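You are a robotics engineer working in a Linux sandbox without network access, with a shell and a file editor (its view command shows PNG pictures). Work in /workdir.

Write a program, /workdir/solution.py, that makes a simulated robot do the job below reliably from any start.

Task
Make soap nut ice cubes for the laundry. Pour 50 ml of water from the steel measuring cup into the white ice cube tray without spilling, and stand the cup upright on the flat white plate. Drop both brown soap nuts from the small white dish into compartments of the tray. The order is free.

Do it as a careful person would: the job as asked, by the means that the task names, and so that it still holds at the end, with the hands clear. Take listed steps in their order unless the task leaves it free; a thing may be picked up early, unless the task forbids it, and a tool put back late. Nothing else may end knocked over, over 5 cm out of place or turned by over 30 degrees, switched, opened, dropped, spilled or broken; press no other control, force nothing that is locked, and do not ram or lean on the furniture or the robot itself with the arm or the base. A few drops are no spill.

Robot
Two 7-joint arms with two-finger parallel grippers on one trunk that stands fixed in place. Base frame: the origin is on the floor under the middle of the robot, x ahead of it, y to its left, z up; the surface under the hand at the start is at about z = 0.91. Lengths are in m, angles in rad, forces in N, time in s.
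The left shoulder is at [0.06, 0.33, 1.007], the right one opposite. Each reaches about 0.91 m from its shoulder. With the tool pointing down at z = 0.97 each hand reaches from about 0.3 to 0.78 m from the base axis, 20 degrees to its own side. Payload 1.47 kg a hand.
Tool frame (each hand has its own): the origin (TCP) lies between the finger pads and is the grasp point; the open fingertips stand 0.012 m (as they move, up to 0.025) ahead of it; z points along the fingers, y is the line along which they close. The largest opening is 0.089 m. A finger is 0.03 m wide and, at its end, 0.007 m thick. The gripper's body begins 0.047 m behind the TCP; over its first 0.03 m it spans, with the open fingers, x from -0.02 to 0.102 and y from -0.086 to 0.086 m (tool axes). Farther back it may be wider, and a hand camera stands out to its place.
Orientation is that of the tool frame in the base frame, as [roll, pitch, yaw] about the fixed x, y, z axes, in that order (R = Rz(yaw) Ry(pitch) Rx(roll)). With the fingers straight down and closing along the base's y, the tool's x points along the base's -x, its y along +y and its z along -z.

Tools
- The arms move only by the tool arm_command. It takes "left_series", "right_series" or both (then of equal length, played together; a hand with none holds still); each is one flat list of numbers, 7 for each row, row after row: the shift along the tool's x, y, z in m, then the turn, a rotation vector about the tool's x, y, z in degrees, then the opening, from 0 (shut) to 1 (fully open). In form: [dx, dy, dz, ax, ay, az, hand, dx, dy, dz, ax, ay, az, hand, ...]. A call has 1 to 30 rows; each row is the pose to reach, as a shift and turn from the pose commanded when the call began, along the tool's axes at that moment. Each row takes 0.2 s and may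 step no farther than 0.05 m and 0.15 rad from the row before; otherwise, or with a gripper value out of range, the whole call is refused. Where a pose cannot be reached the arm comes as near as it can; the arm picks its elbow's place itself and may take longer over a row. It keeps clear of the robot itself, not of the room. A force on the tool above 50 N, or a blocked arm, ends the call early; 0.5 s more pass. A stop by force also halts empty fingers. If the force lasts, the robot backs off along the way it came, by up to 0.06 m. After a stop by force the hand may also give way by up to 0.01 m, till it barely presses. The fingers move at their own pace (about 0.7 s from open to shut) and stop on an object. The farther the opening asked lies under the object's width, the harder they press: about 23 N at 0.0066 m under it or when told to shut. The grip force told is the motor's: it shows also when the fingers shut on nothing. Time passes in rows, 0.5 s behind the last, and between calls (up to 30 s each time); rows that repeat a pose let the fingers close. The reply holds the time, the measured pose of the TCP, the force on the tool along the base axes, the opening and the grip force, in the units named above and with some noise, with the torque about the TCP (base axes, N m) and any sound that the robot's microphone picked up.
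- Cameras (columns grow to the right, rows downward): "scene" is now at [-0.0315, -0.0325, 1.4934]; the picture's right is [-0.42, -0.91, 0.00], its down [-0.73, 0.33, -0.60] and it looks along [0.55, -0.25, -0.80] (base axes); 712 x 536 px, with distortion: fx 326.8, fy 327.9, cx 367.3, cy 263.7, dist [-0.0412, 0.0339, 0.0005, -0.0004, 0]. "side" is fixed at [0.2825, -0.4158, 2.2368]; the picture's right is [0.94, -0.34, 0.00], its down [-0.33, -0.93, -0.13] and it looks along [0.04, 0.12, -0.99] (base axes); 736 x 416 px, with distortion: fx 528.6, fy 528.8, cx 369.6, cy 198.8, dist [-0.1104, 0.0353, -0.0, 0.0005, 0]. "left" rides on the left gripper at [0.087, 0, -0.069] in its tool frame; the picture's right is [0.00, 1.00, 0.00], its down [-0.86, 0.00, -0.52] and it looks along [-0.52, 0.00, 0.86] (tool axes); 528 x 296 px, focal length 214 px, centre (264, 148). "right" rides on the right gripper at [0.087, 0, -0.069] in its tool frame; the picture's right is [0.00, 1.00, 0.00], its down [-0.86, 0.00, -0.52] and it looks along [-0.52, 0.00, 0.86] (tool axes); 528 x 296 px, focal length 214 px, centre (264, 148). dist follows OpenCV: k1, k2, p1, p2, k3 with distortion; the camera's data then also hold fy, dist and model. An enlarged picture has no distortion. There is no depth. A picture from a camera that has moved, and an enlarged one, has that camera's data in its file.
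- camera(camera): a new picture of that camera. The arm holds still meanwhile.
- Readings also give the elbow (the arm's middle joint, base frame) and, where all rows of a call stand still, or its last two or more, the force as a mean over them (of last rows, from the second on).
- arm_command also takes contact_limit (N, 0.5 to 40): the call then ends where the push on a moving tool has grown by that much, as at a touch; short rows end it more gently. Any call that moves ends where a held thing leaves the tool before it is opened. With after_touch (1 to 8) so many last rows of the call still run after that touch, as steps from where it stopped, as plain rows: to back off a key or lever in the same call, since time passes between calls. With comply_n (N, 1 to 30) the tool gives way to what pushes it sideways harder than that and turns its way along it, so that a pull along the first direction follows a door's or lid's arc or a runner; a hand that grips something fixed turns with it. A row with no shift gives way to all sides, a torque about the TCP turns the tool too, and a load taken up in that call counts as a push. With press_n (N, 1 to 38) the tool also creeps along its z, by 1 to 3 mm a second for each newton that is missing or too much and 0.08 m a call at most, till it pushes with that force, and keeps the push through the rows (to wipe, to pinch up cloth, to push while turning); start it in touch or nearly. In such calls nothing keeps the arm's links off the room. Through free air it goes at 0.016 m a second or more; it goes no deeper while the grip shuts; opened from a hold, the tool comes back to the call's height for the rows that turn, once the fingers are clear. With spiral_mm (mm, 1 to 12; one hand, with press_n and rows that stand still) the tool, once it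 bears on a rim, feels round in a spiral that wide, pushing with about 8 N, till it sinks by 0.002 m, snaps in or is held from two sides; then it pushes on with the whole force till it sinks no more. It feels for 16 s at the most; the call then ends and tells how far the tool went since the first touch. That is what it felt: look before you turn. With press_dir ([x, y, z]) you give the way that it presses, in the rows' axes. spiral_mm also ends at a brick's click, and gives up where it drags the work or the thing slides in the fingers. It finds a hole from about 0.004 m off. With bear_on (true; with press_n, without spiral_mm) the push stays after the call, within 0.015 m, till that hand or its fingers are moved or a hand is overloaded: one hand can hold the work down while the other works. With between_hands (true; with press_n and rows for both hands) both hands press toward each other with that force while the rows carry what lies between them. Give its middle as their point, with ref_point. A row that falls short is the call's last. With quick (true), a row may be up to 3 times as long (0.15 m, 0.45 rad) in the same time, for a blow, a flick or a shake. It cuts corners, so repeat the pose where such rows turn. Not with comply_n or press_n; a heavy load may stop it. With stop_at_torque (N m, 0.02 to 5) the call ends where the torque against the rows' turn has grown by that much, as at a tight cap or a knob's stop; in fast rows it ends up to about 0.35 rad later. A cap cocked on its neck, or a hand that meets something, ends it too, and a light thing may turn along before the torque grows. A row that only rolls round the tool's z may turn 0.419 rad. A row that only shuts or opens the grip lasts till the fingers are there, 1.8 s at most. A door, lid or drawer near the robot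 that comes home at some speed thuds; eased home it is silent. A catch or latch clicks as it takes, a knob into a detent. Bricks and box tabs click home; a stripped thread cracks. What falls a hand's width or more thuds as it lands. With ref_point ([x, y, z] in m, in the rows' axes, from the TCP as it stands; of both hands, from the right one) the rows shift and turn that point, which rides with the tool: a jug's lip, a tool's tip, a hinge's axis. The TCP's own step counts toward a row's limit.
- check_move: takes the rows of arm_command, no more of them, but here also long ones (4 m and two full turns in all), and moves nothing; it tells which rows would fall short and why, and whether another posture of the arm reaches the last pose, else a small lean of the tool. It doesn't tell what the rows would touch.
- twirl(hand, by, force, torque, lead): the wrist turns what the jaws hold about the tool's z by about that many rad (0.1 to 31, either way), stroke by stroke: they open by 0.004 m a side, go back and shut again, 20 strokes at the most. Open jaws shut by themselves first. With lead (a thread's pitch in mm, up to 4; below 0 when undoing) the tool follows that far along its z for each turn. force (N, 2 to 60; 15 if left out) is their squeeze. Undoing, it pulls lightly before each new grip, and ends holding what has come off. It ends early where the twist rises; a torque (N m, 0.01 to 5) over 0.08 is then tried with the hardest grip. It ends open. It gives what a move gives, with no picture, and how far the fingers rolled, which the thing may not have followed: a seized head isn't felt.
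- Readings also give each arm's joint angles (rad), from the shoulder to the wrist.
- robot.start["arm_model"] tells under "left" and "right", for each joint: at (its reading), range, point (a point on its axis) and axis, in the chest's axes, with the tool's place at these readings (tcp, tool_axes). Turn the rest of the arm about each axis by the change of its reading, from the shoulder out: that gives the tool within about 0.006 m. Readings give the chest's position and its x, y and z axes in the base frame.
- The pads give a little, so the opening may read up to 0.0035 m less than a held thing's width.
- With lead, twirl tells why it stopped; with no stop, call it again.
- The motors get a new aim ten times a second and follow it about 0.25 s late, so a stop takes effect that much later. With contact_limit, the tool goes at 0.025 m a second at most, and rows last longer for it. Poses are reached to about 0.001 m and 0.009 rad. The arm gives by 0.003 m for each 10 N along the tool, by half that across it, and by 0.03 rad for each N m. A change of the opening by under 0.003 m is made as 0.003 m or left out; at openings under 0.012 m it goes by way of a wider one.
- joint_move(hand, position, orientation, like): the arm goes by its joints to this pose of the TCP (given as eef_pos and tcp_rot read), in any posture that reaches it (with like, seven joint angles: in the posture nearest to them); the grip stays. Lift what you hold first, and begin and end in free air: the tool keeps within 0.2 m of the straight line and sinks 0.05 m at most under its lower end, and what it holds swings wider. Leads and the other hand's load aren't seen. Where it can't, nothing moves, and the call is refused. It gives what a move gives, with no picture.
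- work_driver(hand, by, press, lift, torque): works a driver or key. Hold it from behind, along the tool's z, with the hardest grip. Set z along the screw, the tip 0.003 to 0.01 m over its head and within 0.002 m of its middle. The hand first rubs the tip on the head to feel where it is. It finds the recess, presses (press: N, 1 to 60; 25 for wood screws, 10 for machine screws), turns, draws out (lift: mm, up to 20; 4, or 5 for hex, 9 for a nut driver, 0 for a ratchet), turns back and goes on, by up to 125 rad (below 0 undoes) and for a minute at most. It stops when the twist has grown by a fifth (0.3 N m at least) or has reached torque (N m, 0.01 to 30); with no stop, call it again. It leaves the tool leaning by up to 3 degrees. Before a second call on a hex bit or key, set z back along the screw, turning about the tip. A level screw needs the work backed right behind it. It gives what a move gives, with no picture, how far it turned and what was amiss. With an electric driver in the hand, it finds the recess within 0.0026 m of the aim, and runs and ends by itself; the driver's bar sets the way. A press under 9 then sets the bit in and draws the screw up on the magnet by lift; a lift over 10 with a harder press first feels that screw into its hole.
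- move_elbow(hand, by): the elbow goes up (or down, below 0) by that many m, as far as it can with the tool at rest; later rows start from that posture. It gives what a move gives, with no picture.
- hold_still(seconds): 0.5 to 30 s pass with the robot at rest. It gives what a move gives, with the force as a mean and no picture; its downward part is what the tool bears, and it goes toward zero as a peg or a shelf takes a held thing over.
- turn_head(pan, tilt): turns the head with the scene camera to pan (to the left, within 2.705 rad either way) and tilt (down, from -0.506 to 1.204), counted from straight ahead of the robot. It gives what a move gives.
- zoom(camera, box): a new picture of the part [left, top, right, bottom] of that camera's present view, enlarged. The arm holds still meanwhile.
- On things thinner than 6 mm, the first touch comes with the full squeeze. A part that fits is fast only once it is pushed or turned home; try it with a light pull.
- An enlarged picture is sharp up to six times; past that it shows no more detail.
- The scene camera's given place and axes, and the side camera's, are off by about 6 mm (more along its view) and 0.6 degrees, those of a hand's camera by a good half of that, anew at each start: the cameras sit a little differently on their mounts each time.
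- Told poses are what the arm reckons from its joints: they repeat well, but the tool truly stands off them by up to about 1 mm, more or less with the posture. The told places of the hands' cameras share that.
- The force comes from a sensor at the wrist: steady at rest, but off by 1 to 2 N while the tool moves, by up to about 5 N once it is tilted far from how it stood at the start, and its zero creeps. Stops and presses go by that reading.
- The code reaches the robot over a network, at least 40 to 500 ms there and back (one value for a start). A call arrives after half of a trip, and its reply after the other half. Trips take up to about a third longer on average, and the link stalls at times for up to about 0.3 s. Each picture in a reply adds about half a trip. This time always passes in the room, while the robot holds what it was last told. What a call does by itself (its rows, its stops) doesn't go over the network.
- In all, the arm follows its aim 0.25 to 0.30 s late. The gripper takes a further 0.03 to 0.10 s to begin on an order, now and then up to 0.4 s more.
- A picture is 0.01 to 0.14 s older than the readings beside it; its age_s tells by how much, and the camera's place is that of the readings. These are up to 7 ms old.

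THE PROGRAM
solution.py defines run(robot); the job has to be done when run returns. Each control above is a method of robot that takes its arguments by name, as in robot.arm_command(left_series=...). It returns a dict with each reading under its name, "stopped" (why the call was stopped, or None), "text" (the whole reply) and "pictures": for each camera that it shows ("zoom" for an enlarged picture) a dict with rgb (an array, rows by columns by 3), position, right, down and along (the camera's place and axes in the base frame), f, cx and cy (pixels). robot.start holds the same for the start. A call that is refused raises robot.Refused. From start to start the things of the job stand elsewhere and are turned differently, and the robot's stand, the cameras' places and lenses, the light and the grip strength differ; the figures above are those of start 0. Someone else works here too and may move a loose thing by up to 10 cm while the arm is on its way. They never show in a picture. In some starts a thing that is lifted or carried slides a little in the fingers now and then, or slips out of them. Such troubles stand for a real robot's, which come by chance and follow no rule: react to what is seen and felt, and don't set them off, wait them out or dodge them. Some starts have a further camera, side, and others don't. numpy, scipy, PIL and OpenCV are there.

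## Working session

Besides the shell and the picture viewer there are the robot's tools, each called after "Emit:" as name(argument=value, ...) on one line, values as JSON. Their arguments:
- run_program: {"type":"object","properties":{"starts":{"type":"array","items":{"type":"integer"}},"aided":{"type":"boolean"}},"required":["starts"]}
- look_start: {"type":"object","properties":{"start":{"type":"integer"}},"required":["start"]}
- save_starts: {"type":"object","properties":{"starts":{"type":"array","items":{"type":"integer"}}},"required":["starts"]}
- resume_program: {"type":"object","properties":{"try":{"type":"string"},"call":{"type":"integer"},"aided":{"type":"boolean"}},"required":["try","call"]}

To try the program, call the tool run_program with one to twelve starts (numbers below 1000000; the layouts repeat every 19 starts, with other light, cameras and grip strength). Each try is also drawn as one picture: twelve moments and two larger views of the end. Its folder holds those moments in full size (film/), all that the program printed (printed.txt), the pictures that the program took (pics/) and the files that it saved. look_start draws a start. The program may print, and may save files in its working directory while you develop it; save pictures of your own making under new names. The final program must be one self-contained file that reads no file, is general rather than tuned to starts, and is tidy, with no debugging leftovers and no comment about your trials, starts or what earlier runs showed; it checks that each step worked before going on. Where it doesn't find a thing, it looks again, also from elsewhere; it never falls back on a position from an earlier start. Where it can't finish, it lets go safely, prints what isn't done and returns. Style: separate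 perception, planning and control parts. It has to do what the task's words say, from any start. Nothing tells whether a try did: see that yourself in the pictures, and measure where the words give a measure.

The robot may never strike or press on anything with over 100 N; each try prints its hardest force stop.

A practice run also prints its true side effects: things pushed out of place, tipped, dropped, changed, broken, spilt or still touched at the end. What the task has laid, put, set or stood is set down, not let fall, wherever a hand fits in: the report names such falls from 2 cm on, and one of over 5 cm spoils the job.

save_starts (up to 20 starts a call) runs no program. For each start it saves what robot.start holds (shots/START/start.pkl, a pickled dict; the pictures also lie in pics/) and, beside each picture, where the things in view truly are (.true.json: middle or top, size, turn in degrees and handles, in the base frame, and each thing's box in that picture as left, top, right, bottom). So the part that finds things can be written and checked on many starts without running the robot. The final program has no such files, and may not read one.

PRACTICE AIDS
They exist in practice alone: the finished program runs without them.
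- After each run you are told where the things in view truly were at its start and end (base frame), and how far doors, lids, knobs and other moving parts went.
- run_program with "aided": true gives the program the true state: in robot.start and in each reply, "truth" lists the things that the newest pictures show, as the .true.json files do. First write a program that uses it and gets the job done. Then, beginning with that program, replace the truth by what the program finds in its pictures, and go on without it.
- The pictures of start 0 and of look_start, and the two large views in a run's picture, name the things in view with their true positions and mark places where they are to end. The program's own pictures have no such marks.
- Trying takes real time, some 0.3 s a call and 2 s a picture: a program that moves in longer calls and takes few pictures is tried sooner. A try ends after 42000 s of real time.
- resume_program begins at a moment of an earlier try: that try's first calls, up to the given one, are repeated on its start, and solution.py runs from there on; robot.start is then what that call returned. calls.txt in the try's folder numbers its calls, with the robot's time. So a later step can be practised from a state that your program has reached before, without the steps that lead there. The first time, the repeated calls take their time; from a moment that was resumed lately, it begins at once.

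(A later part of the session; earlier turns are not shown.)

```bash
cd /workdir; cat src/d_ctrl.py; cat src/z_log.py
```

```text
# ------------------------------------------------------------------------------------------
# Control
# ------------------------------------------------------------------------------------------

SPLASH = 2.0              # ml that stay on the cup's lip and the tray's top
WATER_SLACK = 5.0         # a smaller lack isn't made up for
SURVEY = [((0.46, -0.25, 1.24), 0, 28), ((0.40, -0.33, 1.15), -75, 45),   # TCP, yaw, lean (degrees)
          ((0.42, -0.22, 1.09), -20, 5), ((0.38, -0.28, 1.13), 70, 15)]
SURVEY_SHIFTS = [(0.0, 0.0, 0.0), (-0.05, 0.07, 0.02), (0.03, -0.03, 0.05)]


class Slipped(Failure):
    """The held thing has left the fingers."""


class Hand:
    """One arm's commands and its latest readings."""

    def __init__(self, robot, side):
        self.robot, self.side = robot, side
        self.read(robot.start)
        self.opening = min(self.width, FULL_OPENING)

    def read(self, reply):
        self.pose = Pose(np.array(reply[f"{self.side}_eef_pos"]),
                         Rotation.from_euler("xyz", reply[f"{self.side}_tcp_rot"]).as_matrix())
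        self.joints = np.array(reply[f"{self.side}_joint angles"])
        self.width = reply[f"{self.side}_width"]
        return reply["stopped"] if "stopped" in reply else None

    def send(self, poses, **options):
        """Run rows through these poses; returns why they were stopped, or None."""
        for first in range(0, len(poses), 30):
            rows, back = [], self.pose.inverse()
            for pose in poses[first:first + 30]:
                step = back * pose
                rows += [*step.p, *np.degrees(rotation_vector(step.R)), self.opening / FULL_OPENING]
            stopped = self.read(self.robot.arm_command(
                **{f"{self.side}_series": [float(number) for number in rows]}, **options))
            if stopped and "left the tool" in stopped:
                raise Slipped(stopped)
            if stopped:
                return stopped
        return None

    def move(self, poses):
        """Go through these poses and come to rest at the last."""
        stopped = self.send([*poses, poses[-1]] if len(poses) % 30 else poses)
        if stopped:
            raise Failure(stopped)
        if np.linalg.norm(self.pose.p - poses[-1].p) > 0.006 or self.pose.angle_to(poses[-1]) > 0.05:
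            raise Failure("the arm fell short of its aim")

    def go(self, pose, step=0.04):
        self.move(line(self.pose, pose, step))

    def rise(self, height):
        self.go(self.pose.shifted(height * UP), step=0.015)

    def feel(self, pose):
        """Go slowly toward pose; returns how far short of it a touch stopped the hand."""
        self.send(line(self.pose, pose, step=0.005), contact_limit=3.0)
        return float(np.linalg.norm(self.pose.p - pose.p))

    def grip(self, opening):
        self.opening = opening
        self.send([self.pose] * 2)

    def wait(self, seconds):
        self.read(self.robot.hold_still(seconds=seconds))

    def travel(self, route):
        self.opening = route.opening
        self.move(route.rows)
        if route.staging is not None:
            stopped = self.read(self.robot.joint_move(
                hand=self.side, position=route.staging.p.tolist(), like=route.posture.tolist(),
                orientation=Rotation.from_matrix(route.staging.R).as_euler("xyz").tolist()))
            if stopped:
                raise Failure(stopped)
            self.move(route.last_rows)


class Job:
    """The steps of the job. The right hand does them all; the left one makes room."""

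    def __init__(self, robot):
        self.robot = robot
        start = robot.start
        self.chest = Pose(np.array(start["chest position"]), nearest_rotation(np.transpose(start["chest axes"])))
        self.hand, self.arm = Hand(robot, "right"), Arm(start["arm_model"]["right"], self.chest)
        # Until they have been seen, the wall and the things at the back are taken to be close.
        self.scene = Scene(wall=self.arm.shoulder[1] - 0.22, back=0.66)
        self.mount = upright(np.zeros(3))
        self.first_views, self.lens = [], None
        self.hold = None            # set while the cup is in the hand
        self.rim_bias = np.zeros(3)
        self.filled = []            # cells with a nut
        self.poured = 0.0

    # Looking and getting about

    def view(self, picture, cup_hides=True):
        blockers = [self.hand.pose.apply(body) for body in finger_bodies(self.hand.width)]
        if self.hold and cup_hides:
            blockers.append(self.held_cup.apply(cup_points(0.0)[:-2] * [1.1, 1.1, 1.0]))
        return View(picture, self.mount, blockers)

    def look(self):
        self.lens = self.robot.camera(camera="right")["pictures"]["right"]
        self.lens_in_tool = self.hand.pose.inverse() * View(self.lens, self.mount).told
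        return self.view(self.lens)

    def zoom(self, points):
        """An enlarged picture of the part of the view that holds these points."""
        lens = View(self.lens, self.mount)
        lens.camera = self.hand.pose * self.lens_in_tool * self.mount
        pixels, size = lens.project(points), lens.free.shape[::-1]
        box = np.clip([pixels.min(0), pixels.max(0)], 0, size).astype(int)
        return self.view(self.robot.zoom(camera="right", box=box.ravel().tolist())["pictures"]["zoom"], False)

    def zoom_on_cup(self, rim):
        return self.zoom(rim + ring(CUP_RADIUS + 0.007, 24)[0])

    def take_first(self, options):
        """Travel the route of the first option (route, ...) that the robot accepts; returns the option."""
        for option in options:
            try:
                self.hand.travel(option[0])
                return option
            except self.robot.Refused:
                if len(option[0].rows) > 1:   # the hand has moved, so the other routes are stale
                    raise Failure("a joint move was refused") from None
        return None

    def reach(self, goals, opening=FULL_OPENING):
        """Bring the empty hand to the first of goals that it can get to."""
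        options = ((route, goal) for goal in goals
                   for route in routes(self.arm, self.scene, self.hand.joints, goal, opening))
        taken = self.take_first(options)
        if taken is None:
            raise Failure("the hand can't get to where it is needed")
        return taken[1]

    def park_left_arm(self):
        left = Hand(self.robot, "left")
        shoulder = Arm(self.robot.start["arm_model"]["left"], self.chest).shoulder
        swing = 0.35 - bearing(left.pose.p - shoulder)
        left.go(Pose(at_height(shoulder + 0.3 * heading(0.35), COUNTER_Z + 0.31), turn(UP * swing) @ left.pose.R))

    def survey_views(self, shift=(0.0, 0.0, 0.0)):
        views = []
        for place, yaw, lean in SURVEY:
            self.reach([Pose(np.add(place, shift), tool_rotation(np.radians(yaw), np.radians(lean)))])
            views.append(self.look())
        return views

    def survey(self):
        """Learn the camera's mount and where the wall and the things are."""
        self.park_left_arm()
        views = []
        for shift in SURVEY_SHIFTS:
            latest = self.survey_views(shift)
            views += latest
            self.first_views = self.first_views or latest
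            self.mount, agreeing = calibrate(views)
            found = [find_wall(latest), *(find_white(outline, latest) for outline in (TRAY, DISH, PLATE)),
                     find_cup(latest, WORK_AREA)]
            if agreeing >= 40 and all(thing is not None for thing in found):
                wall, tray, dish, plate, rim = found
                self.scene = Scene(wall, plate.p[0] + PLATE_RADIUS + 0.015, tray, dish, plate,
                                   upright(rim, find_handle(latest, rim)[0]))
                return
        raise Failure("the things of the job weren't all found")

    def update(self, outline, view):
        """Take over the place that a view shows for the tray, dish or plate; tells whether it does."""
        pose = find_white(outline, [view], getattr(self.scene, outline.name))
        if pose is not None:
            setattr(self.scene, outline.name, pose)
        return pose is not None

    def look_down_on(self, outline):
        """A view from straight above the tray, dish or plate, wherever it may have been moved."""
        for shift in SURVEY_SHIFTS:
            for _ in range(2):
                last = getattr(self.scene, outline.name)
                self.reach(viewpoints_above(last.p + [-0.03, 0, 0], 0.25))
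                view = self.look()
                if not self.update(outline, view):
                    break
                if level_distance(last.p, getattr(self.scene, outline.name).p) < 0.015:
                    return view
            setattr(self.scene, outline.name, find_white(outline, self.survey_views(shift)) or last)
        raise Failure(f"the {outline.name} can't be found")

    # The nuts

    def count_nuts(self):
        """Note which cells hold a nut; returns the nuts that lie on top of the tray."""
        self.filled, loose = nuts_at_tray(self.look_down_on(TRAY), self.scene.tray)
        return loose

    def nuts_in_dish(self, view):
        return nuts_in_round(view, self.scene.dish, DISH_RADIUS, DISH_FLOOR)

    def stray_nuts(self):
        """Look for a nut that is neither in the dish nor in the tray."""
        on_plate = nuts_in_round(self.look_down_on(PLATE), self.scene.plate, PLATE_RADIUS, PLATE_FLOOR)
        if on_plate and level_distance(self.scene.cup.p, self.scene.plate.p) > PLATE_RADIUS:
            return on_plate

        def bare(points):
            above = points.reshape(-1, 3) + [0, 0, 0.012]
            return self.scene.clearance(above).reshape(points.shape[:2]) > -0.002

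        spot = new_spot(self.first_views, self.survey_views(), bare)
        return [] if spot is None else [spot]

    def pick_nut(self, nuts):
        """Take the nut nearest to the tray; tells whether it is in the fingers."""
        hand = self.hand
        nut, *others = sorted(nuts, key=lambda nut: level_distance(nut, self.scene.tray.p))
        hovers = [grasp.shifted(0.06 * UP) for grasp in nut_grasps(self.scene, nut, others)]
        grasp = self.reach(hovers, NUT_OPENING).shifted(-0.06 * UP)
        if level_distance(nut, self.scene.dish.p) < DISH_RADIUS:
            view = self.look()
            seen = self.nuts_in_dish(view) if self.update(DISH, view) else []
            near = [other for other in seen if level_distance(other, nut) < 0.006]
            if not near:
                return False
            grasp = grasp.shifted(at_height(near[0] - nut, 0.0))
        hand.go(grasp.shifted(0.03 * UP))
        short = hand.feel(grasp)
        if short > 0.001:
            hand.rise(0.0015)
        if short < 0.008:
            hand.grip(0.0)
        held = short < 0.008 and NUT_RADIUS < hand.width < 3 * NUT_RADIUS
        if not held:
            hand.grip(NUT_OPENING)
            hand.rise(0.05)
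        return held

    def drop_nut(self):
        """Carry the nut in the fingers to an empty cell and let it go just above it."""
        hand, scene = self.hand, self.scene
        hand.rise(max(CARRY_Z + fingertip_reach(0.0) - hand.pose.p[2], 0.005))
        for _ in range(5):
            cell = cell_for_nut(scene.tray, self.filled, hand.pose.p)
            goal = over_cell(scene.tray, cell, CARRY_Z, hand.pose.yaw)
            self.carry_nut(goal)
            if not self.update(TRAY, self.look()):
                self.carry_nut(goal.shifted(0.1 * UP))
                self.update(TRAY, self.look())
            elif level_distance(cell_for_nut(scene.tray, self.filled, cell), cell) < 0.01:
                break
        else:
            raise Failure("the tray can't be found")
        if hand.width < NUT_RADIUS:
            raise Slipped("the nut has left the fingers")
        goal = over_cell(scene.tray, cell_for_nut(scene.tray, self.filled, cell), TRAY_TOP + 0.003, hand.pose.yaw)
        hand.go(Pose(at_height(goal.p, hand.pose.p[2]), goal.R))
        hand.feel(goal)
        hand.grip(hand.width + 0.014)
        hand.rise(0.04)

    def carry_nut(self, goal):
        here = self.hand.pose
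        for lift in (0.0, 0.05):   # over the cup if that is in the way
            via = [here.shifted(lift * UP), goal.shifted(lift * UP)] if lift else []
            rows = lines(here, *via, goal, step=0.025)
            if self.arm.follow(self.hand.joints, rows, self.scene, hand_points(2 * NUT_RADIUS), MOVE_MARGIN) is not None:
                return self.hand.move(rows)
        raise Failure("there is no free way to the tray")

    def move_nuts(self):
        for _ in range(4 * NUT_COUNT):
            loose = self.count_nuts()
            if len(self.filled) >= NUT_COUNT:
                return
            nuts = loose or self.nuts_in_dish(self.look_down_on(DISH)) or self.stray_nuts()
            try:
                if nuts and self.pick_nut(nuts):
                    self.drop_nut()
            except Slipped:
                self.hand.rise(0.04)
        self.count_nuts()
        if len(self.filled) < NUT_COUNT:
            raise Failure(f"only {len(self.filled)} of {NUT_COUNT} soap nuts are in the tray")

    # The cup

    @property
    def held_cup(self):
        """The pose of the cup in the hand, while the hand holds it upright."""
        cup = self.hand.pose * self.hold.cup
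        return upright(cup.p, cup.yaw)

    def inspect_cup(self):
        """Find the standing cup and its handle, from two sides or more; returns the ml in it."""
        views, rims, levels, used, shifts = [], [], [], [], iter(SURVEY_SHIFTS)
        for _ in range(12):
            last = self.scene.cup
            used.append(self.reach(viewpoints_into_cup(last.p, self.hand.pose.yaw, used[-2:])).yaw)
            view = self.look()
            rough = find_cup([view], around(last.p, 0.12))
            close = None if rough is None else self.zoom_on_cup(rough)
            rim = None if rough is None else measure_rim(close, rough)
            if rim is None:
                if not views and len(used) % 2 == 0:
                    rim = find_cup(self.survey_views(next(shifts, SURVEY_SHIFTS[0])), WORK_AREA)
                    self.scene.cup = last if rim is None else upright(rim, last.yaw)
                continue
            if level_distance(rim, last.p) > 0.006:
                views, rims, levels = [], [], []
            views.append(view)
            yaw, lead = find_handle(views, rim)
            if level_distance(rim, last.p) < 0.03:
                levels.append(water_in(close, rim))
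            rims.append(rim)
            self.scene.cup = upright(np.mean(rims, axis=0), yaw)
            good = sorted(level for level in levels if level is not None)
            agreeing = [pair for pair in zip(good, good[1:]) if pair[1] - pair[0] < 3.0]
            if lead > 0.2 and agreeing:
                return float(np.mean(agreeing[0]))
        raise Failure("the cup can't be found standing upright, or its water can't be seen")

    def cup_unmoved(self):
        """From close to the cup: whether it still stands where it was inspected."""
        view, last = self.look(), self.scene.cup
        if view.sees(last.apply(CUP.points)[None]).mean() < 0.5:
            return True   # out of sight from here, but the hand feels its way
        return search(CUP, [view], around(last.p, 0.005), last.p[2] - CUP.top)[1] > 0.35

    def slide_cup(self):
        """Slide the cup over the counter to where the hand has room to take it."""
        hand = self.hand
        taken = self.take_first(cup_slides(self.arm, self.scene, hand.joints))
        if taken is None:
            raise Failure("there is no room to take the cup")
        _, (grasp, opening, width), cups = taken
        if not self.cup_unmoved():
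            return
        if hand.feel(grasp) < 0.004:
            hand.grip(width - 0.005)
            if abs(hand.width - width) < 0.004:
                hand.move(Hold(hand.pose.inverse() * self.scene.cup, 0.0).tool(cups))
                self.scene.cup = cups[-1]
            hand.grip(opening)
        hand.rise(0.06)

    def take_cup(self, yaw):
        """From above the cup: grasp it across its rim and lift it a little; tells whether that worked."""
        hand = self.hand
        if not self.cup_unmoved():
            return False
        standing = self.scene.cup
        cup, grasp = upright(standing.p, yaw), cup_grasp(standing.p, yaw)
        hand.go(grasp.shifted(0.045 * UP))
        if hand.feel(grasp) < 0.003:
            hand.grip(0.0)
            if abs(hand.width - 2 * CUP_RADIUS) < 0.006:
                sits = hand.pose.inverse() * cup
                self.hold, self.scene.cup = Hold(Pose(sits.p * [1, 0, 1], sits.R), standing.yaw - yaw), None
                self.rim_bias = np.zeros(3)
                self.rim_bias = self.rim_shift()
                self.carry(glide(self.held_cup, self.held_cup.p + LOW_LIFT * UP))
                return True
            hand.grip(FULL_OPENING)
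        hand.rise(0.06)
        return False

    def rim_shift(self):
        """How far the picture shows the held cup from where it is thought to be, in the cup's axes."""
        cup = self.held_cup
        circle = ring(CUP_RADIUS + 0.006, 24)[0]
        seen = find_held_cup(self.zoom(cup.apply(np.vstack([circle, circle - 0.03 * UP]))), cup)
        if abs(self.hand.width - 2 * CUP_RADIUS) > 0.012:
            raise Slipped("the cup has left the fingers")
        if seen is None:
            raise Failure("the cup can't be made out in the hand")
        return (cup.inverse() * seen).p * [1, 0, 1] - self.rim_bias

    def check_hold(self):
        """Allow for any slide of the cup; tells whether it is still deep enough in the fingers."""
        shift = self.rim_shift()
        if np.linalg.norm(shift) > 0.0025:
            self.hold = replace(self.hold, cup=self.hold.cup * upright(shift))
        return self.hold.cup.p[2] < -0.003

    def carry(self, cups):
        self.hand.move(self.hold.tool(cups))

    def set_cup_down(self, floor):
        """Lower the cup till it stands on what is under it, at about this height, and let go."""
        for _ in range(3):
            cup = self.held_cup
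            goal = upright(at_height(cup.p, floor + CUP_HEIGHT - 0.008), cup.yaw)
            if self.hand.feel(self.hold.tool([goal])[0]) < 0.013:
                break
            self.check_hold()
        self.release_cup()

    def release_cup(self):
        cup, handle = self.hand.pose * self.hold.cup, self.hold.handle
        self.hold, self.scene.cup = None, upright(at_height(cup.p, min(cup.p[2], PLATE_FLOOR + CUP_HEIGHT)), cup.yaw + handle)
        self.hand.grip(FULL_OPENING)
        self.hand.rise(0.06)

    def bring_cup_to_tray(self, pour):
        """Bring the lifted cup to the pouring place; if it slides too far, set it down instead."""
        scene, home = self.scene, self.held_cup
        floor = home.p[2] - CUP_HEIGHT - LOW_LIFT
        for _ in range(4):
            legs = self.check_hold() and plan_to_tray(self.arm, scene, self.hand.joints, self.held_cup,
                                                      self.hold, pour, MOVE_MARGIN)
            if not legs:
                break
            low, high = legs
            if level_distance(low[-1].p, self.held_cup.p) > 0.005 or abs(wrap(low[-1].yaw - self.held_cup.yaw)) > 0.02:
                self.carry(low)
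                home = low[-1]
                if not self.check_hold():
                    break
            self.carry(high)
            if not self.check_hold():
                break
            self.find_under_cup(TRAY)
            place = pouring_place(scene.tray, self.held_cup.yaw)
            if level_distance(place.p, self.held_cup.p) < 0.015:
                self.carry(glide(self.held_cup, place.p))
                return True
        self.return_cup(home, floor)
        return False

    def return_cup(self, home, floor):
        """Set the cup down at the last free place that it came by."""
        cup = self.held_cup
        if level_distance(cup.p, home.p) > 0.02:
            up = glide(cup, at_height(cup.p, CARRY_Z + CUP_HEIGHT))
            self.carry(up + glide(up[-1], at_height(home.p, up[-1].p[2]), wrap(home.yaw - cup.yaw)))
        self.set_cup_down(floor)

    def find_under_cup(self, outline):
        """Update the place of the tray or the plate with the cup in hand, from higher up if need be."""
        cup = self.held_cup
        for rise in (0.0, 0.08, 0.18):
            if rise:
                self.carry(glide(self.held_cup, cup.p + rise * UP))
            if self.update(outline, self.look()):
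                if rise:
                    self.carry(glide(self.held_cup, cup.p))
                return
        raise Failure(f"the {outline.name} can't be found")

    def tip_cup(self, pour):
        ready, stroke, back = pour.strokes(self.held_cup, self.hold)
        self.carry(ready)
        self.carry(stroke)
        self.carry(back)

    def stand_cup_on_plate(self):
        for _ in range(4):
            self.check_hold()
            cups = plan_to_plate(self.arm, self.scene, self.hand.joints, self.held_cup, self.hold, MOVE_MARGIN)
            if cups is None:
                raise Failure("there is no free way to the plate")
            self.carry(cups)
            self.check_hold()
            self.find_under_cup(PLATE)
            if level_distance(self.scene.plate.p, self.held_cup.p) < 0.012:
                return self.set_cup_down(PLATE_FLOOR)
        raise Failure("the plate doesn't stay in its place")

    def cup_on_plate(self):
        cup = self.scene.cup
        if level_distance(cup.p, self.scene.plate.p) > PLATE_RADIUS:
            return False
        self.look_down_on(PLATE)
        return level_distance(cup.p, self.scene.plate.p) < 0.025

    def pour_water(self):
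        """Pour and stand the cup on the plate, till the level in it shows that enough has run out."""
        before, pour, extra = None, None, 0.0
        for _ in range(12):
            water = self.inspect_cup()
            if before is not None:
                self.poured += before - water - SPLASH * min((before - water) / WATER_WANTED, 1.0)
                # A cup that kept too much has hung back in the fingers, and may do so again.
                extra = float(np.clip((pour.end - tilt_keeping(water)) / 2, 0.0, 0.04))
                before = None
            lack = WATER_WANTED - self.poured
            pour = None
            if lack > WATER_SLACK and water > 3.0:
                pour = Pour(tilt_keeping(water), tilt_keeping(water - lack * (1 + SPLASH / WATER_WANTED)) + extra)
            elif self.cup_on_plate():
                return
            taken = self.take_first(cup_hovers(self.arm, self.scene, self.hand.joints, pour))
            try:
                if taken is None:
                    self.slide_cup()
                elif self.take_cup(taken[1]) and (pour is None or self.bring_cup_to_tray(pour)):
                    if pour:
                        before = water
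                        self.tip_cup(pour)
                    self.stand_cup_on_plate()
                    self.hand.wait(2.0)
            except Slipped:
                self.let_go()
        raise Failure("the cup couldn't be poured and stood on the plate")

    # Ending

    def let_go(self):
        """Set down whatever is in the hand where it is, and take the hand up out of the way."""
        hand = self.hand
        if self.hold and hand.width < CUP_RADIUS:
            return self.release_cup()
        if self.hold:
            cup = hand.pose * self.hold.cup
            self.hand.move(line(hand.pose, self.hold.tool([upright(cup.p, cup.yaw)])[0], 0.02))
            return self.set_cup_down(COUNTER_Z)
        if hand.opening == 0.0 and hand.width > NUT_RADIUS:
            hand.feel(Pose(at_height(hand.pose.p, COUNTER_Z + fingertip_reach(0.0)), hand.pose.R))
        hand.grip(max(NUT_OPENING, hand.opening))
        hand.rise(0.05)

    def clear_hand(self):
        place, yaw, lean = SURVEY[0]
        self.reach([Pose(np.array(place), tool_rotation(np.radians(yaw), np.radians(lean)))])


def run(robot):
    job = Job(robot)

    def attempt(step):
        """Returns what went wrong in a step, after letting go, or None."""
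        try:
            step()
            return None
        except (Failure, robot.Refused) as trouble:
            try:
                job.let_go()
            except (Failure, robot.Refused):
                pass
            return str(trouble)

    trouble = attempt(job.survey) and attempt(job.survey)
    if trouble:
        print(f"Nothing is done: {trouble}.")
        return
    attempt(job.move_nuts)
    water_trouble = attempt(job.pour_water) and attempt(job.pour_water)
    nut_trouble = attempt(job.move_nuts)   # also checks that the nuts are still in their cells
    attempt(job.clear_hand)
    print(f"Soap nuts in the tray: {len(job.filled)}. Water poured: about {job.poured:.0f} ml.")
    if nut_trouble:
        print(f"Not done: dropping both soap nuts into the tray ({nut_trouble}).")
    if water_trouble:
        print(f"Not done: pouring {WATER_WANTED:.0f} ml and standing the cup on the plate ({water_trouble}).")
    elif abs(job.poured - WATER_WANTED) > 2 * WATER_SLACK:
        print(f"Not done: the water in the tray is not {WATER_WANTED:.0f} ml.")


def _fmt(x):
    if isinstance(x, Pose): return f"({x.p[0]:.4f},{x.p[1]:.4f},{x.p[2]:.4f}|{np.degrees(x.yaw):.0f})"
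    if isinstance(x, np.ndarray): return str(np.round(x, 4).tolist())
    if isinstance(x, (float, np.floating)): return f"{x:.4f}"
    if isinstance(x, Pour): return f"Pour({np.degrees(x.onset):.1f},{np.degrees(x.end):.1f})"
    if isinstance(x, Outline): return x.name
    if isinstance(x, (list, tuple)): return "[" + ",".join(_fmt(y) for y in x[:4]) + "]"
    if isinstance(x, (View, Route, Job, Hand)): return ""
    return str(x)[:60]


_LOG, _N = [], [0]
def _wrap(owner, name, args=True):
    f = owner[name] if isinstance(owner, dict) else getattr(owner, name)
    def g(*a, **k):
        try:
            r = f(*a, **k)
        except Exception as e:
            _LOG.append(f"{name} RAISED {type(e).__name__} {e}"); raise
        _LOG.append(f"{name}({' '.join(_fmt(x) for x in a).strip() if args else ''}) {_fmt(r) if r is not None else ''}")
        return r
    if isinstance(owner, dict): owner[name] = g
    else: setattr(owner, name, g)
for _n in ("calibrate", "find_wall", "find_cup", "measure_rim", "find_handle", "water_in", "nuts_at_tray", "nuts_in_round", "new_spot"):
    _wrap(globals(), _n, False)
for _n in ("survey", "pick_nut", "drop_nut", "move_nuts", "inspect_cup", "cup_unmoved", "slide_cup", "take_cup", "rim_shift", "set_cup_down",
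           "bring_cup_to_tray", "tip_cup", "stand_cup_on_plate", "cup_on_plate", "pour_water", "let_go", "return_cup"):
    _wrap(Job, _n)
_wrap(Hand, "feel")
_upd = Job.update
def _update(self, o, v):
    r = _upd(self, o, v); _LOG.append(f"update {o.name} {r} {_fmt(getattr(self.scene, o.name))}"); return r
Job.update = _update
_grip = Hand.grip
def _g(self, o):
    _grip(self, o); _LOG.append(f"grip {o:.3f} -> {self.width:.4f} at {_fmt(self.pose)}")
Hand.grip = _g
_run = run
def run(robot):
    try:
        _run(robot)
    finally:
        open("log.txt", "w").write("\n".join(_LOG) + "\n")
```

```bash
cd /workdir; for s in 0 3 9 10 12 17; do echo == $s; ls runs/011_start$s/pics/*.png | xargs -n1 basename | tr '\n' ' '; echo; done; grep -n "rim_shift\|take_cup\|tip_cup\|grip 0.000\|set_cup" runs/011_start{0,3,12}/log.txt | cut -c1-150; cat mont.py; cat dev.py
```

```text
== 0
000_left.png 000_right.png 000_scene.png 000_side.png 004_right.png 006_right.png 009_right.png 011_right.png 014_right.png 019_right.png 021_right.png 028_right.png 038_right.png 041_right.png 046_right.png 053_right.png 061_right.png 063_right.png 064_zoom.png 067_right.png 068_zoom.png 073_right.png 082_right.png 083_zoom.png 086_right.png 087_zoom.png 089_right.png 094_zoom.png 096_zoom.png 099_zoom.png 101_zoom.png 102_right.png 109_zoom.png 112_zoom.png 113_right.png 122_right.png 123_zoom.png 126_right.png 127_zoom.png 129_right.png 134_right.png 136_right.png 140_right.png 143_right.png 144_zoom.png 148_right.png 149_zoom.png 152_right.png 156_right.png 158_right.png 163_right.png 165_right.png 166_zoom.png 168_right.png 169_zoom.png 171_right.png 172_zoom.png 177_right.png 178_zoom.png 183_right.png 184_zoom.png 186_right.png 187_zoom.png 189_right.png 191_right.png 
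== 3
000_left.png 000_right.png 000_scene.png 000_side.png 006_right.png 008_right.png 011_right.png 013_right.png 016_right.png 021_right.png 023_right.png 031_right.png 038_right.png 040_right.png 043_right.png 051_right.png 059_right.png 061_right.png 062_zoom.png 065_right.png 066_zoom.png 071_right.png 080_right.png 081_zoom.png 084_right.png 085_zoom.png 088_right.png 092_zoom.png 095_zoom.png 097_zoom.png 100_zoom.png 103_zoom.png 
== 9
000_left.png 000_right.png 000_scene.png 000_side.png 004_right.png 006_right.png 009_right.png 011_right.png 016_right.png 019_right.png 021_right.png 028_right.png 036_right.png 038_right.png 041_right.png 048_right.png 055_right.png 058_right.png 059_zoom.png 061_right.png 062_zoom.png 067_right.png 072_zoom.png 074_zoom.png 077_zoom.png 080_zoom.png 081_right.png 088_zoom.png 091_zoom.png 098_right.png 099_zoom.png 104_right.png 105_zoom.png 109_right.png 111_zoom.png 113_right.png 114_zoom.png 119_right.png 120_zoom.png 122_right.png 123_zoom.png 125_right.png 126_zoom.png 129_right.png 133_zoom.png 135_zoom.png 138_zoom.png 141_zoom.png 145_right.png 
== 10
000_left.png 000_right.png 000_scene.png 000_side.png 006_right.png 009_right.png 012_right.png 014_right.png 017_right.png 019_right.png 022_right.png 029_right.png 037_right.png 042_right.png 044_right.png 052_right.png 059_right.png 064_right.png 065_zoom.png 068_right.png 069_zoom.png 074_right.png 075_zoom.png 077_right.png 078_zoom.png 083_right.png 094_right.png 095_zoom.png 098_right.png 099_zoom.png 101_right.png 106_zoom.png 109_zoom.png 111_zoom.png 114_zoom.png 115_right.png 121_zoom.png 124_zoom.png 127_zoom.png 129_zoom.png 131_zoom.png 134_right.png 
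== 12
000_left.png 000_right.png 000_scene.png 000_side.png 004_right.png 009_right.png 011_right.png 016_right.png 019_right.png 024_right.png 026_right.png 033_right.png 041_right.png 043_right.png 045_right.png 054_right.png 062_right.png 064_right.png 065_zoom.png 068_right.png 069_zoom.png 074_right.png 079_zoom.png 081_zoom.png 084_zoom.png 086_zoom.png 087_right.png 094_zoom.png 097_zoom.png 098_right.png 105_right.png 106_zoom.png 109_right.png 110_zoom.png 112_right.png 113_zoom.png 115_right.png 116_zoom.png 122_right.png 123_zoom.png 125_right.png 127_right.png 
== 17
000_left.png 000_right.png 000_scene.png 000_side.png 007_right.png 009_right.png 012_right.png 014_right.png 017_right.png 022_right.png 024_right.png 032_right.png 039_right.png 042_right.png 044_right.png 053_right.png 060_right.png 063_right.png 064_zoom.png 066_right.png 067_zoom.png 072_right.png 083_right.png 084_zoom.png 086_right.png 087_zoom.png 093_right.png 097_zoom.png 100_zoom.png 102_zoom.png 105_zoom.png 106_right.png 112_zoom.png 115_zoom.png 122_right.png 123_zoom.png 125_right.png 126_zoom.png 128_right.png 129_zoom.png 132_right.png 136_zoom.png 138_zoom.png 141_zoom.png 142_right.png 148_zoom.png 150_zoom.png 154_zoom.png 156_zoom.png 158_zoom.png 163_right.png 
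runs/011_start0/log.txt:13:grip 0.000 -> 0.0172 at (0.4732,-0.1115,0.9416|-0)
runs/011_start0/log.txt:26:grip 0.000 -> 0.0152 at (0.5154,-0.1249,0.9407|-30)
runs/011_start0/log.txt:60:grip 0.000 -> 0.0792 at (0.3032,-0.4620,0.9488|8)
runs/011_start0/log.txt:61:rim_shift() [0.0, -0.0, 0.0005]
runs/011_start0/log.txt:62:take_cup(0.1396) True
runs/011_start0/log.txt:63:rim_shift() [-0.0004, 0.0, 0.0005]
runs/011_start0/log.txt:64:rim_shift() [0.0, 0.0, 0.0]
runs/011_start0/log.txt:65:rim_shift() [-0.0, 0.0, -0.005]
runs/011_start0/log.txt:68:tip_cup(Pour(34.7,52.4)) 
runs/011_start0/log.txt:69:rim_shift() [0.0004, 0.0, 0.0025]
runs/011_start0/log.txt:70:rim_shift() [0.0, 0.0, -0.003]
runs/011_start0/log.txt:74:set_cup_down(0.9160) 
runs/011_start3/log.txt:13:grip 0.000 -> 0.0183 at (0.5261,-0.1127,0.9408|0)
runs/011_start3/log.txt:26:grip 0.000 -> 0.0157 at (0.5694,-0.1247,0.9455|-30)
runs/011_start3/log.txt:60:grip 0.000 -> 0.0771 at (0.2993,-0.5035,0.9479|-89)
runs/011_start3/log.txt:61:rim_shift() [-0.0044, 0.0, -0.0345]
runs/011_start3/log.txt:62:take_cup(-1.5533) True
runs/011_start3/log.txt:63:rim_shift() [0.0, 0.0, -0.0005]
runs/011_start3/log.txt:64:rim_shift() [0.0004, 0.0, -0.0005]
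runs/011_start3/log.txt:65:rim_shift RAISED Failure the cup can't be made out in the hand
runs/011_start3/log.txt:69:rim_shift RAISED Failure the cup can't be made out in the hand
runs/011_start3/log.txt:70:set_cup_down RAISED Failure the cup can't be made out in the hand
runs/011_start12/log.txt:13:grip 0.000 -> 0.0180 at (0.5245,-0.0603,0.9419|0)
runs/011_start12/log.txt:26:grip 0.000 -> 0.0156 at (0.5679,-0.0736,0.9420|-30)
runs/011_start12/log.txt:46:grip 0.000 -> 0.0792 at (0.3326,-0.4027,0.9485|39)
runs/011_start12/log.txt:47:rim_shift() [-0.0004, 0.0, -0.0005]
runs/011_start12/log.txt:48:take_cup(0.6807) True
runs/011_start12/log.txt:49:rim_shift() [-0.0, 0.0, 0.0]
runs/011_start12/log.txt:50:rim_shift() [0.0004, 0.0, 0.0]
runs/011_start12/log.txt:51:rim_shift() [0.0004, 0.0, -0.0025]
runs/011_start12/log.txt:54:tip_cup(Pour(38.3,58.6)) 
runs/011_start12/log.txt:55:rim_shift() [-0.0, 0.0, 0.002]
runs/011_start12/log.txt:56:rim_shift() [0.0004, 0.0, -0.002]
runs/011_start12/log.txt:60:set_cup_down(0.9160) 
import sys
from PIL import Image,ImageDraw
out=sys.argv[1]; cols=int(sys.argv[2]); sc=float(sys.argv[3]); fs=sys.argv[4:]
ims=[Image.open(f).convert('RGB') for f in fs]
ims=[i.resize((int(i.width*sc),int(i.height*sc)),Image.LANCZOS) for i in ims]
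w=max(i.width for i in ims);h=max(i.height for i in ims)
W=Image.new('RGB',(w*cols,h*((len(ims)+cols-1)//cols)))
for k,(i,f) in enumerate(zip(ims,fs)):
    ImageDraw.Draw(i).text((3,3),'/'.join(f.split('/')[-3:]),fill=(0,255,0))
    W.paste(i,(w*(k%cols),h*(k//cols)))
W.save(out)
import pickle,glob,time,sys,json,os; sys.path.insert(0,"/workdir")
exec(''.join(open('/workdir/src/'+f).read() for f in ('a_base.py','b_percep.py','c_plan.py')))
from PIL import Image
NOM=Pose(np.zeros(3),np.eye(3))
def mkview(r,mount=NOM,extra=()):
    t=Pose(r[2],r[3]); return View(r[1],mount,[t.apply(b) for b in finger_bodies(r[4])]+list(extra))
def truth(rec):
    T={}
    for r in rec:
        for t in r[5] or []:
            if t['name']=='soap nut':
                if all(np.linalg.norm(np.subtract(t['centre'],n))>0.005 for n in T.setdefault('nuts',[])): T['nuts'].append(np.array(t['centre']))
            else: T.setdefault(t['name'],t)
    c=T['measuring cup']; y=np.radians(c['yaw'])
    return dict(cup=upright(at_height(np.array(c['centre'])-0.0435*heading(y),0.961),y),nuts=T.get('nuts'),
      **{k:upright(T[n]['centre'],np.radians(T[n]['yaw'])) for k,n in (('tray','ice cube tray'),('plate','side plate'),('dish','soap nut dish'))})
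np.set_printoptions(precision=1,suppress=True,linewidth=200)
```

```bash
cd /workdir; cut -c1-140 runs/011_start0/calls.txt | tail -52
```

```text
111 186.4 s camera
112 187.7 s arm_command
113 191.0 s joint_move
114 192.1 s arm_command
115 192.3 s camera
116 196.2 s arm_command
117 196.4 s camera
118 196.8 s zoom
119 198.5 s arm_command
120 200.2 s joint_move
121 201.6 s arm_command
122 201.8 s camera
123 202.1 s zoom
124 208.2 s arm_command
125 208.4 s camera
126 209.7 s arm_command
127 212.5 s joint_move
128 213.7 s arm_command
129 213.8 s camera
130 216.7 s arm_command
131 216.9 s camera
132 218.2 s arm_command
133 221.5 s joint_move
134 222.7 s arm_command
135 222.9 s camera
136 226.2 s arm_command
137 226.4 s camera
138 226.7 s zoom
139 229.1 s arm_command
140 229.3 s camera
141 229.6 s zoom
142 231.9 s arm_command
143 232.1 s camera
144 232.5 s zoom
145 234.2 s arm_command
146 235.8 s joint_move
147 237.2 s arm_command
148 237.5 s camera
149 237.8 s zoom
150 239.3 s arm_command
151 246.1 s joint_move
152 247.7 s arm_command
153 248.0 s camera
154 248.4 s zoom
155 250.7 s arm_command
156 250.9 s camera
157 251.3 s zoom
158 255.4 s arm_command
159 255.6 s camera
160 257.9 s arm_command
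161 258.1 s camera
162 261.1 s arm_command
```

```bash
cd /workdir; P=runs/011_start; python3 mont.py v/a.png 3 1 ${P}0/pics/094_zoom.png ${P}0/pics/101_zoom.png ${P}0/pics/112_zoom.png ${P}3/pics/092_zoom.png ${P}3/pics/097_zoom.png ${P}3/pics/100_zoom.png ${P}9/pics/072_zoom.png ${P}9/pics/080_zoom.png ${P}9/pics/091_zoom.png ${P}10/pics/106_zoom.png ${P}10/pics/121_zoom.png ${P}10/pics/124_zoom.png
```

```text
(no output)
```

View /workdir/v/a.png

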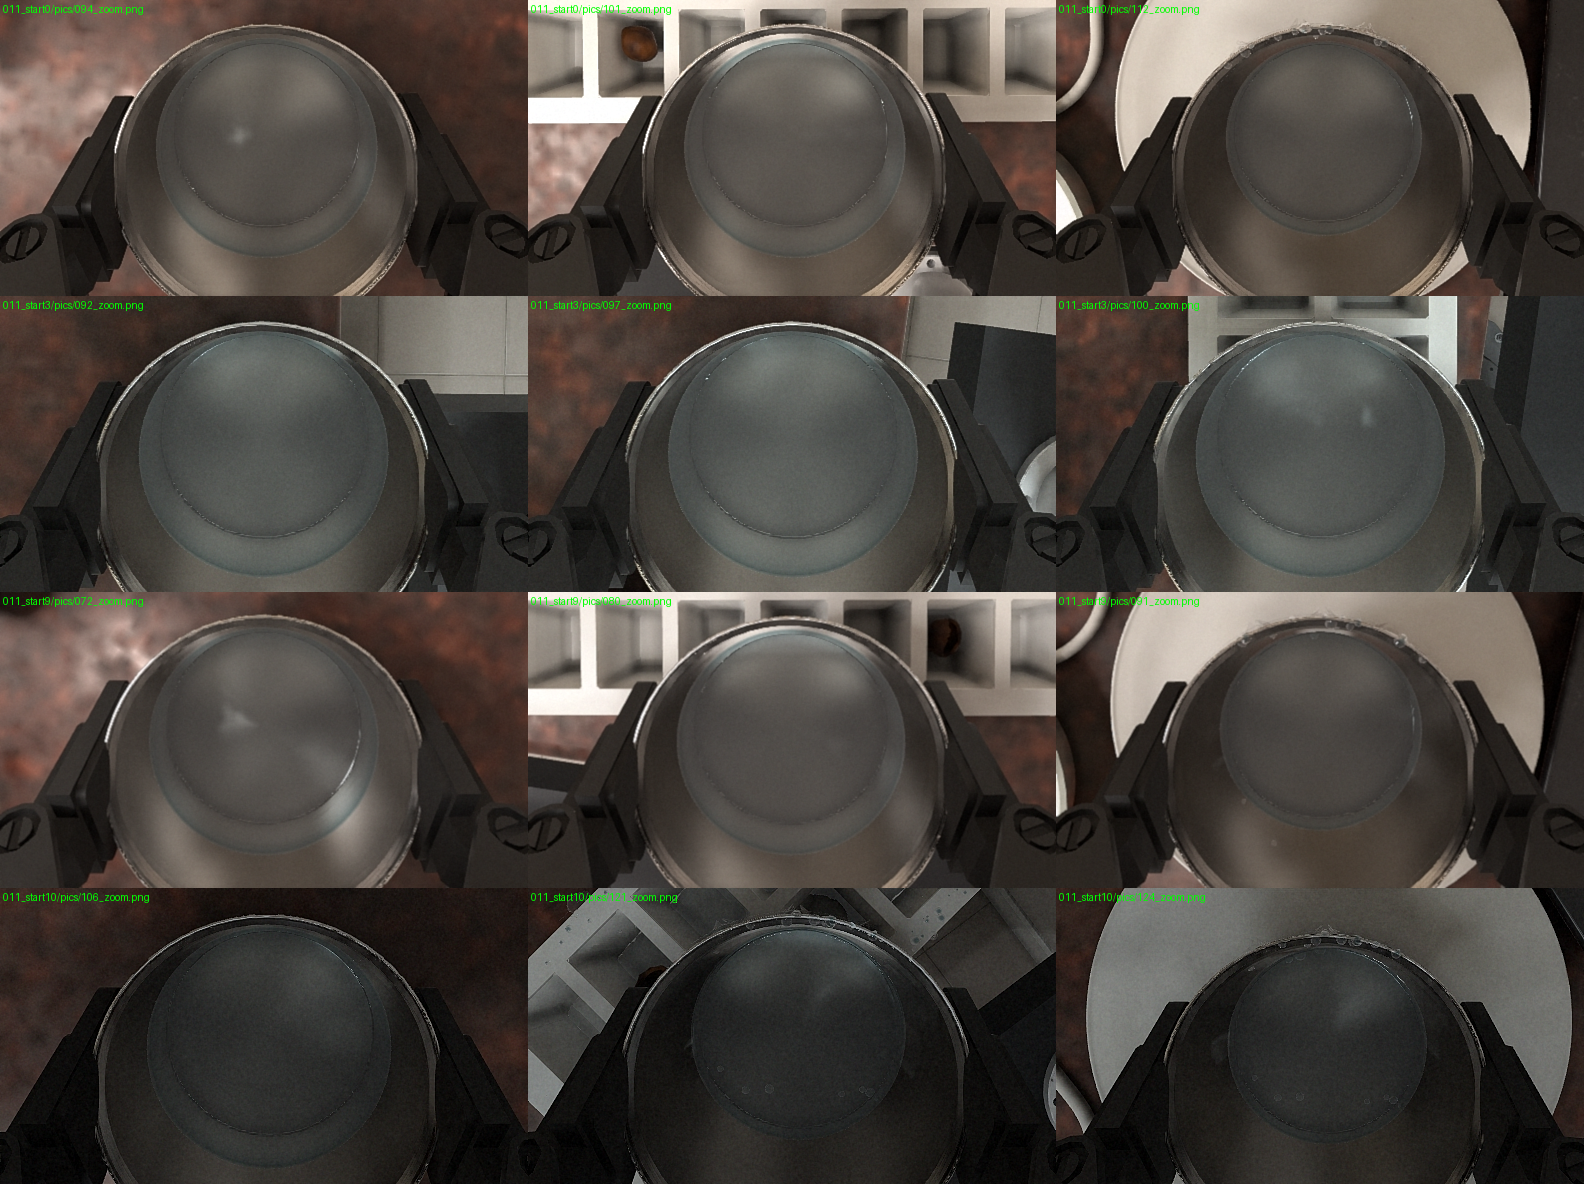

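```bash
cd /workdir; P=runs/011_start; ls ${P}0 ${P}0/film; python3 mont.py v/a.png 3 1 ${P}0/pics/102_right.png ${P}0/pics/189_right.png ${P}0/pics/191_right.png ${P}12/pics/087_right.png ${P}12/pics/125_right.png ${P}12/pics/127_right.png ${P}17/pics/106_right.png ${P}17/pics/142_right.png ${P}17/pics/163_right.png ${P}10/pics/115_right.png ${P}10/pics/134_right.png ${P}9/pics/145_right.png
```

```text
runs/011_start0:
calls.txt
film
film.png
log.txt
pics
printed.txt
solution.py

runs/011_start0/film:
00_0s.png
01_28s.png
02_44s.png
03_63s.png
04_80s.png
05_99s.png
06_115s.png
07_138s.png
08_164s.png
09_196s.png
10_234s.png
11_261s.png
```

View /workdir/v/a.png

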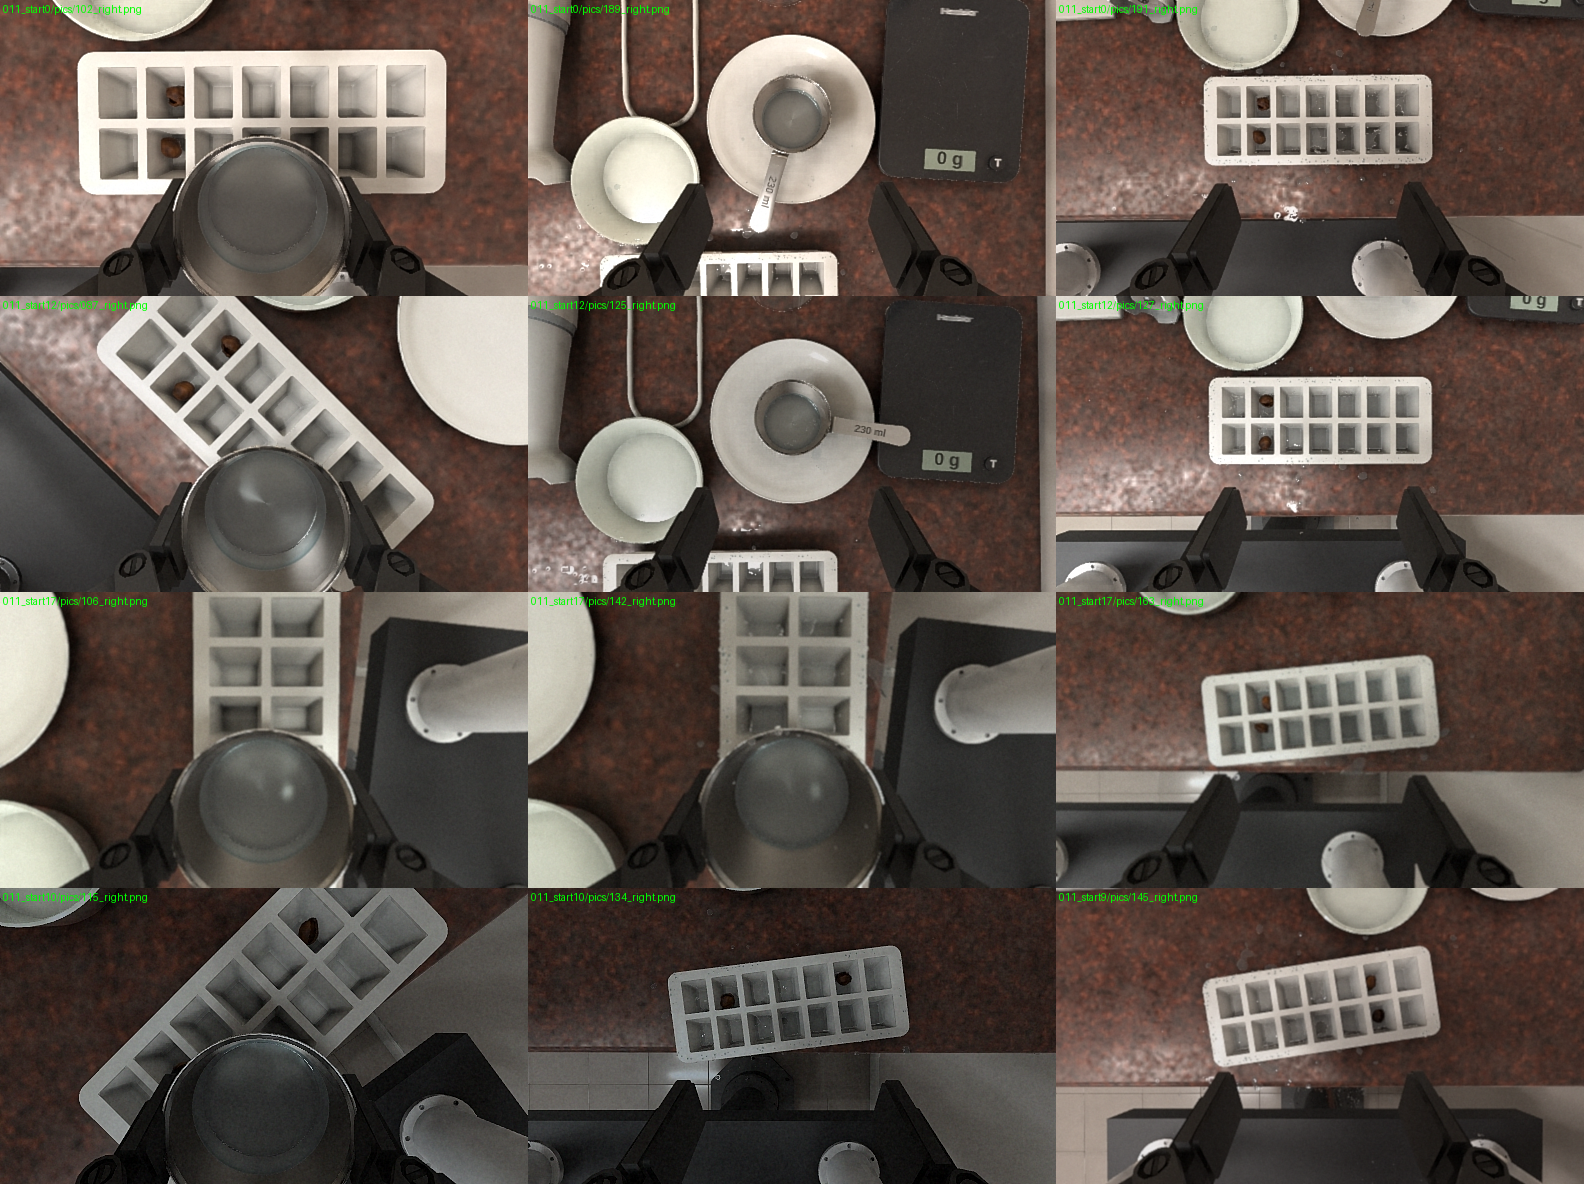

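```bash
cd /workdir; ls runs; cat exp4.py | head -120; cat mk3.sh; for d in runs/00[5-9]_*; do echo $d $(ls $d/pics/*.png | wc -l); done
```

```text
002_start0
003_start0
003_start1
003_start2
003_start3
003_start5
003_start9
004_start9
005_start9
006_start9
008_start28
008_start47
008_start66
008_start9
009_start104
009_start28
009_start47
009_start66
009_start85
009_start9
010_start0
010_start10
010_start14
010_start17
010_start23
010_start3
010_start7
010_start9
011_start0
011_start10
011_start12
011_start17
011_start3
011_start9
def run(robot):
    V=VAR[STARTS[robot.start['pictures']['scene']['f']]]
    CLEAR,RATE,ALONG,ACROSS,TURN,INSET,END=V
    print(V)
    a=A(robot,'right'); l=A(robot,'left')
    l.go([0.33,0.3,1.25])
    cup=find(robot.start,'measuring cup')[0]; tray=find(robot.start,'ice cube tray')[0]; plate=find(robot.start,'side plate')[0]
    c=np.array(cup['centre']); y=np.radians(cup['yaw']); c=c-0.0435*heading(y); c[2]=0.961
    t=np.array(tray['centre']); sc=np.array(plate['centre'])+[0.04,-0.185,0]; sc[2]=0.979
    lean=np.radians(30); yaw=y+np.pi
    R=tool_rot(yaw,lean)
    def view(c,yaws,first=False):
        for yw in yaws:
            p=c+heading(np.radians(yw))*0.02+[0,0,0.07]
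            (a.jump if first else a.go)(p,tool_rot(np.radians(yw),0)); first=False
            a.zoom(c-[0,0,0.008],0.043)
    view(c,(100,30),True)
    a.go(c+[0,0,0.06],R); a.zoom(c,0.045)
    g=c-[0,0,0.014]
    a.go(g,R,step=0.015); a.go(g,R); a.go(g,R,grip=0.)
    g=a.p.copy(); dz=g[2]-0.961
    a.go(g+[0,0,0.06],step=0.01); robot.zoom(camera='right',box=[124,130,404,296])
    Rs=tool_rot(np.radians(-50),lean)
    def weigh(look=False,again=True):
        p=sc+[0,0,dz]
        a.go(p+[0,0,0.04],Rs,step=0.025,ang=0.1); a.go(p+[0,0,0.0005],Rs,step=0.01); p=a.p.copy(); a.go(p,Rs,grip=1.)
        a.go(p+[0,0,0.09],Rs)
        if look: view(sc,(-50,90))
        a.go(sc+[-0.1,0,0.1],tool_rot(0,lean)); a.zoom(sc+[-0.085,-0.01,-0.05],0.04)
        if again:
            a.go(p+[0,0,0.09],Rs); a.go(p,Rs,step=0.02); a.go(p,Rs); a.go(p,Rs,grip=0.); a.go(p+[0,0,0.05],Rs,step=0.01)
    weigh()
    ty=np.radians(tray['yaw']%180)
    Ru=tool_rot(ty+np.radians(TURN),lean); d=heading(ty+np.radians(TURN))
    lip=t+heading(ty)*ALONG+heading(ty+np.pi/2)*ACROSS
    off=-0.039*d+dz*UP
    def pose(deg):
        th=np.radians(deg); T=rv(np.cross(UP,d)*th); h=0.051*np.cos(th)
        h=max(min(h,INSET/np.tan(max(th,.01))),h-0.032)+CLEAR
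        return np.array([lip[0],lip[1],0.942+h])+T@off,T@Ru
    a.go(pose(0)[0]+[0,0,0.02],Ru,step=0.025,ang=0.1)
    a.path([pose(x) for x in np.linspace(0,22,7)]+[pose(22)]*2)
    n=int(np.ceil((END-22)/RATE))
    angs=list(np.linspace(22,END,n+1)[1:])+[END]*14+list(np.linspace(END,22,6)[1:])
    o=a.path([pose(x) for x in angs],**({'quick':True} if RATE>8.5 else {}))
    a.path([pose(x) for x in np.linspace(22,0,4)[1:]]+[(pose(0)[0]+[0,0,0.02*k],Ru) for k in range(1,4)])
    o=robot.camera(camera='right'); print([(k['centre'],k['tilt']) for k in find(o,'measuring cup')])
    weigh(True)
    d=heading(0); Rd=tool_rot(0,lean); lip=np.array([0.40,-0.40,0.985]); off=-0.039*d+dz*UP
    def pose(deg):
        T=rv(np.cross(UP,d)*np.radians(deg)); return lip+T@off,T@Rd
    a.go(pose(0)[0]+[0,0,0.02],Rd)
    a.path([pose(x) for x in list(np.linspace(0,100,14))+[100]*12]); a.path([pose(x) for x in np.linspace(100,0,14)])
    a.go(a.p+[0,0,0.04])
    weigh(False,False)
    R=tool_rot(ty-np.pi/2,np.radians(31)); a.go(np.array([t[0],t[1],1.15])-R@[0.087,0,-0.069],R); robot.zoom(camera='right',box=[64,38,464,258])
(sed "s/^        print('go'.*//; s/print('jump'.*; return o/return o/" lib1.py; echo "STARTS={306.7:9,289.3:28,303.5:47,299.9:66,339.6:85,319.6:104,271.6:123}"; echo "VAR=$1"; cat ${2:-exp3.py}) > solution.py
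runs/005_start9 11
runs/006_start9 9
runs/008_start28 10
runs/008_start47 10
runs/008_start66 10
runs/008_start9 10
runs/009_start104 13
runs/009_start28 13
runs/009_start47 13
runs/009_start66 13
runs/009_start85 13
runs/009_start9 15
```

```bash
cd /workdir; python3 - <<'E'
from PIL import Image
a=Image.open('runs/011_start0/pics/191_right.png').crop((120,40,410,240)).resize((870,600),Image.BICUBIC)
b=Image.open('runs/011_start12/pics/127_right.png').crop((120,40,410,240)).resize((870,600),Image.BICUBIC)
W=Image.new('RGB',(1740,600));W.paste(a,(0,0));W.paste(b,(870,0));W.save('v/a.png')
E
```

```text
(no output)
```

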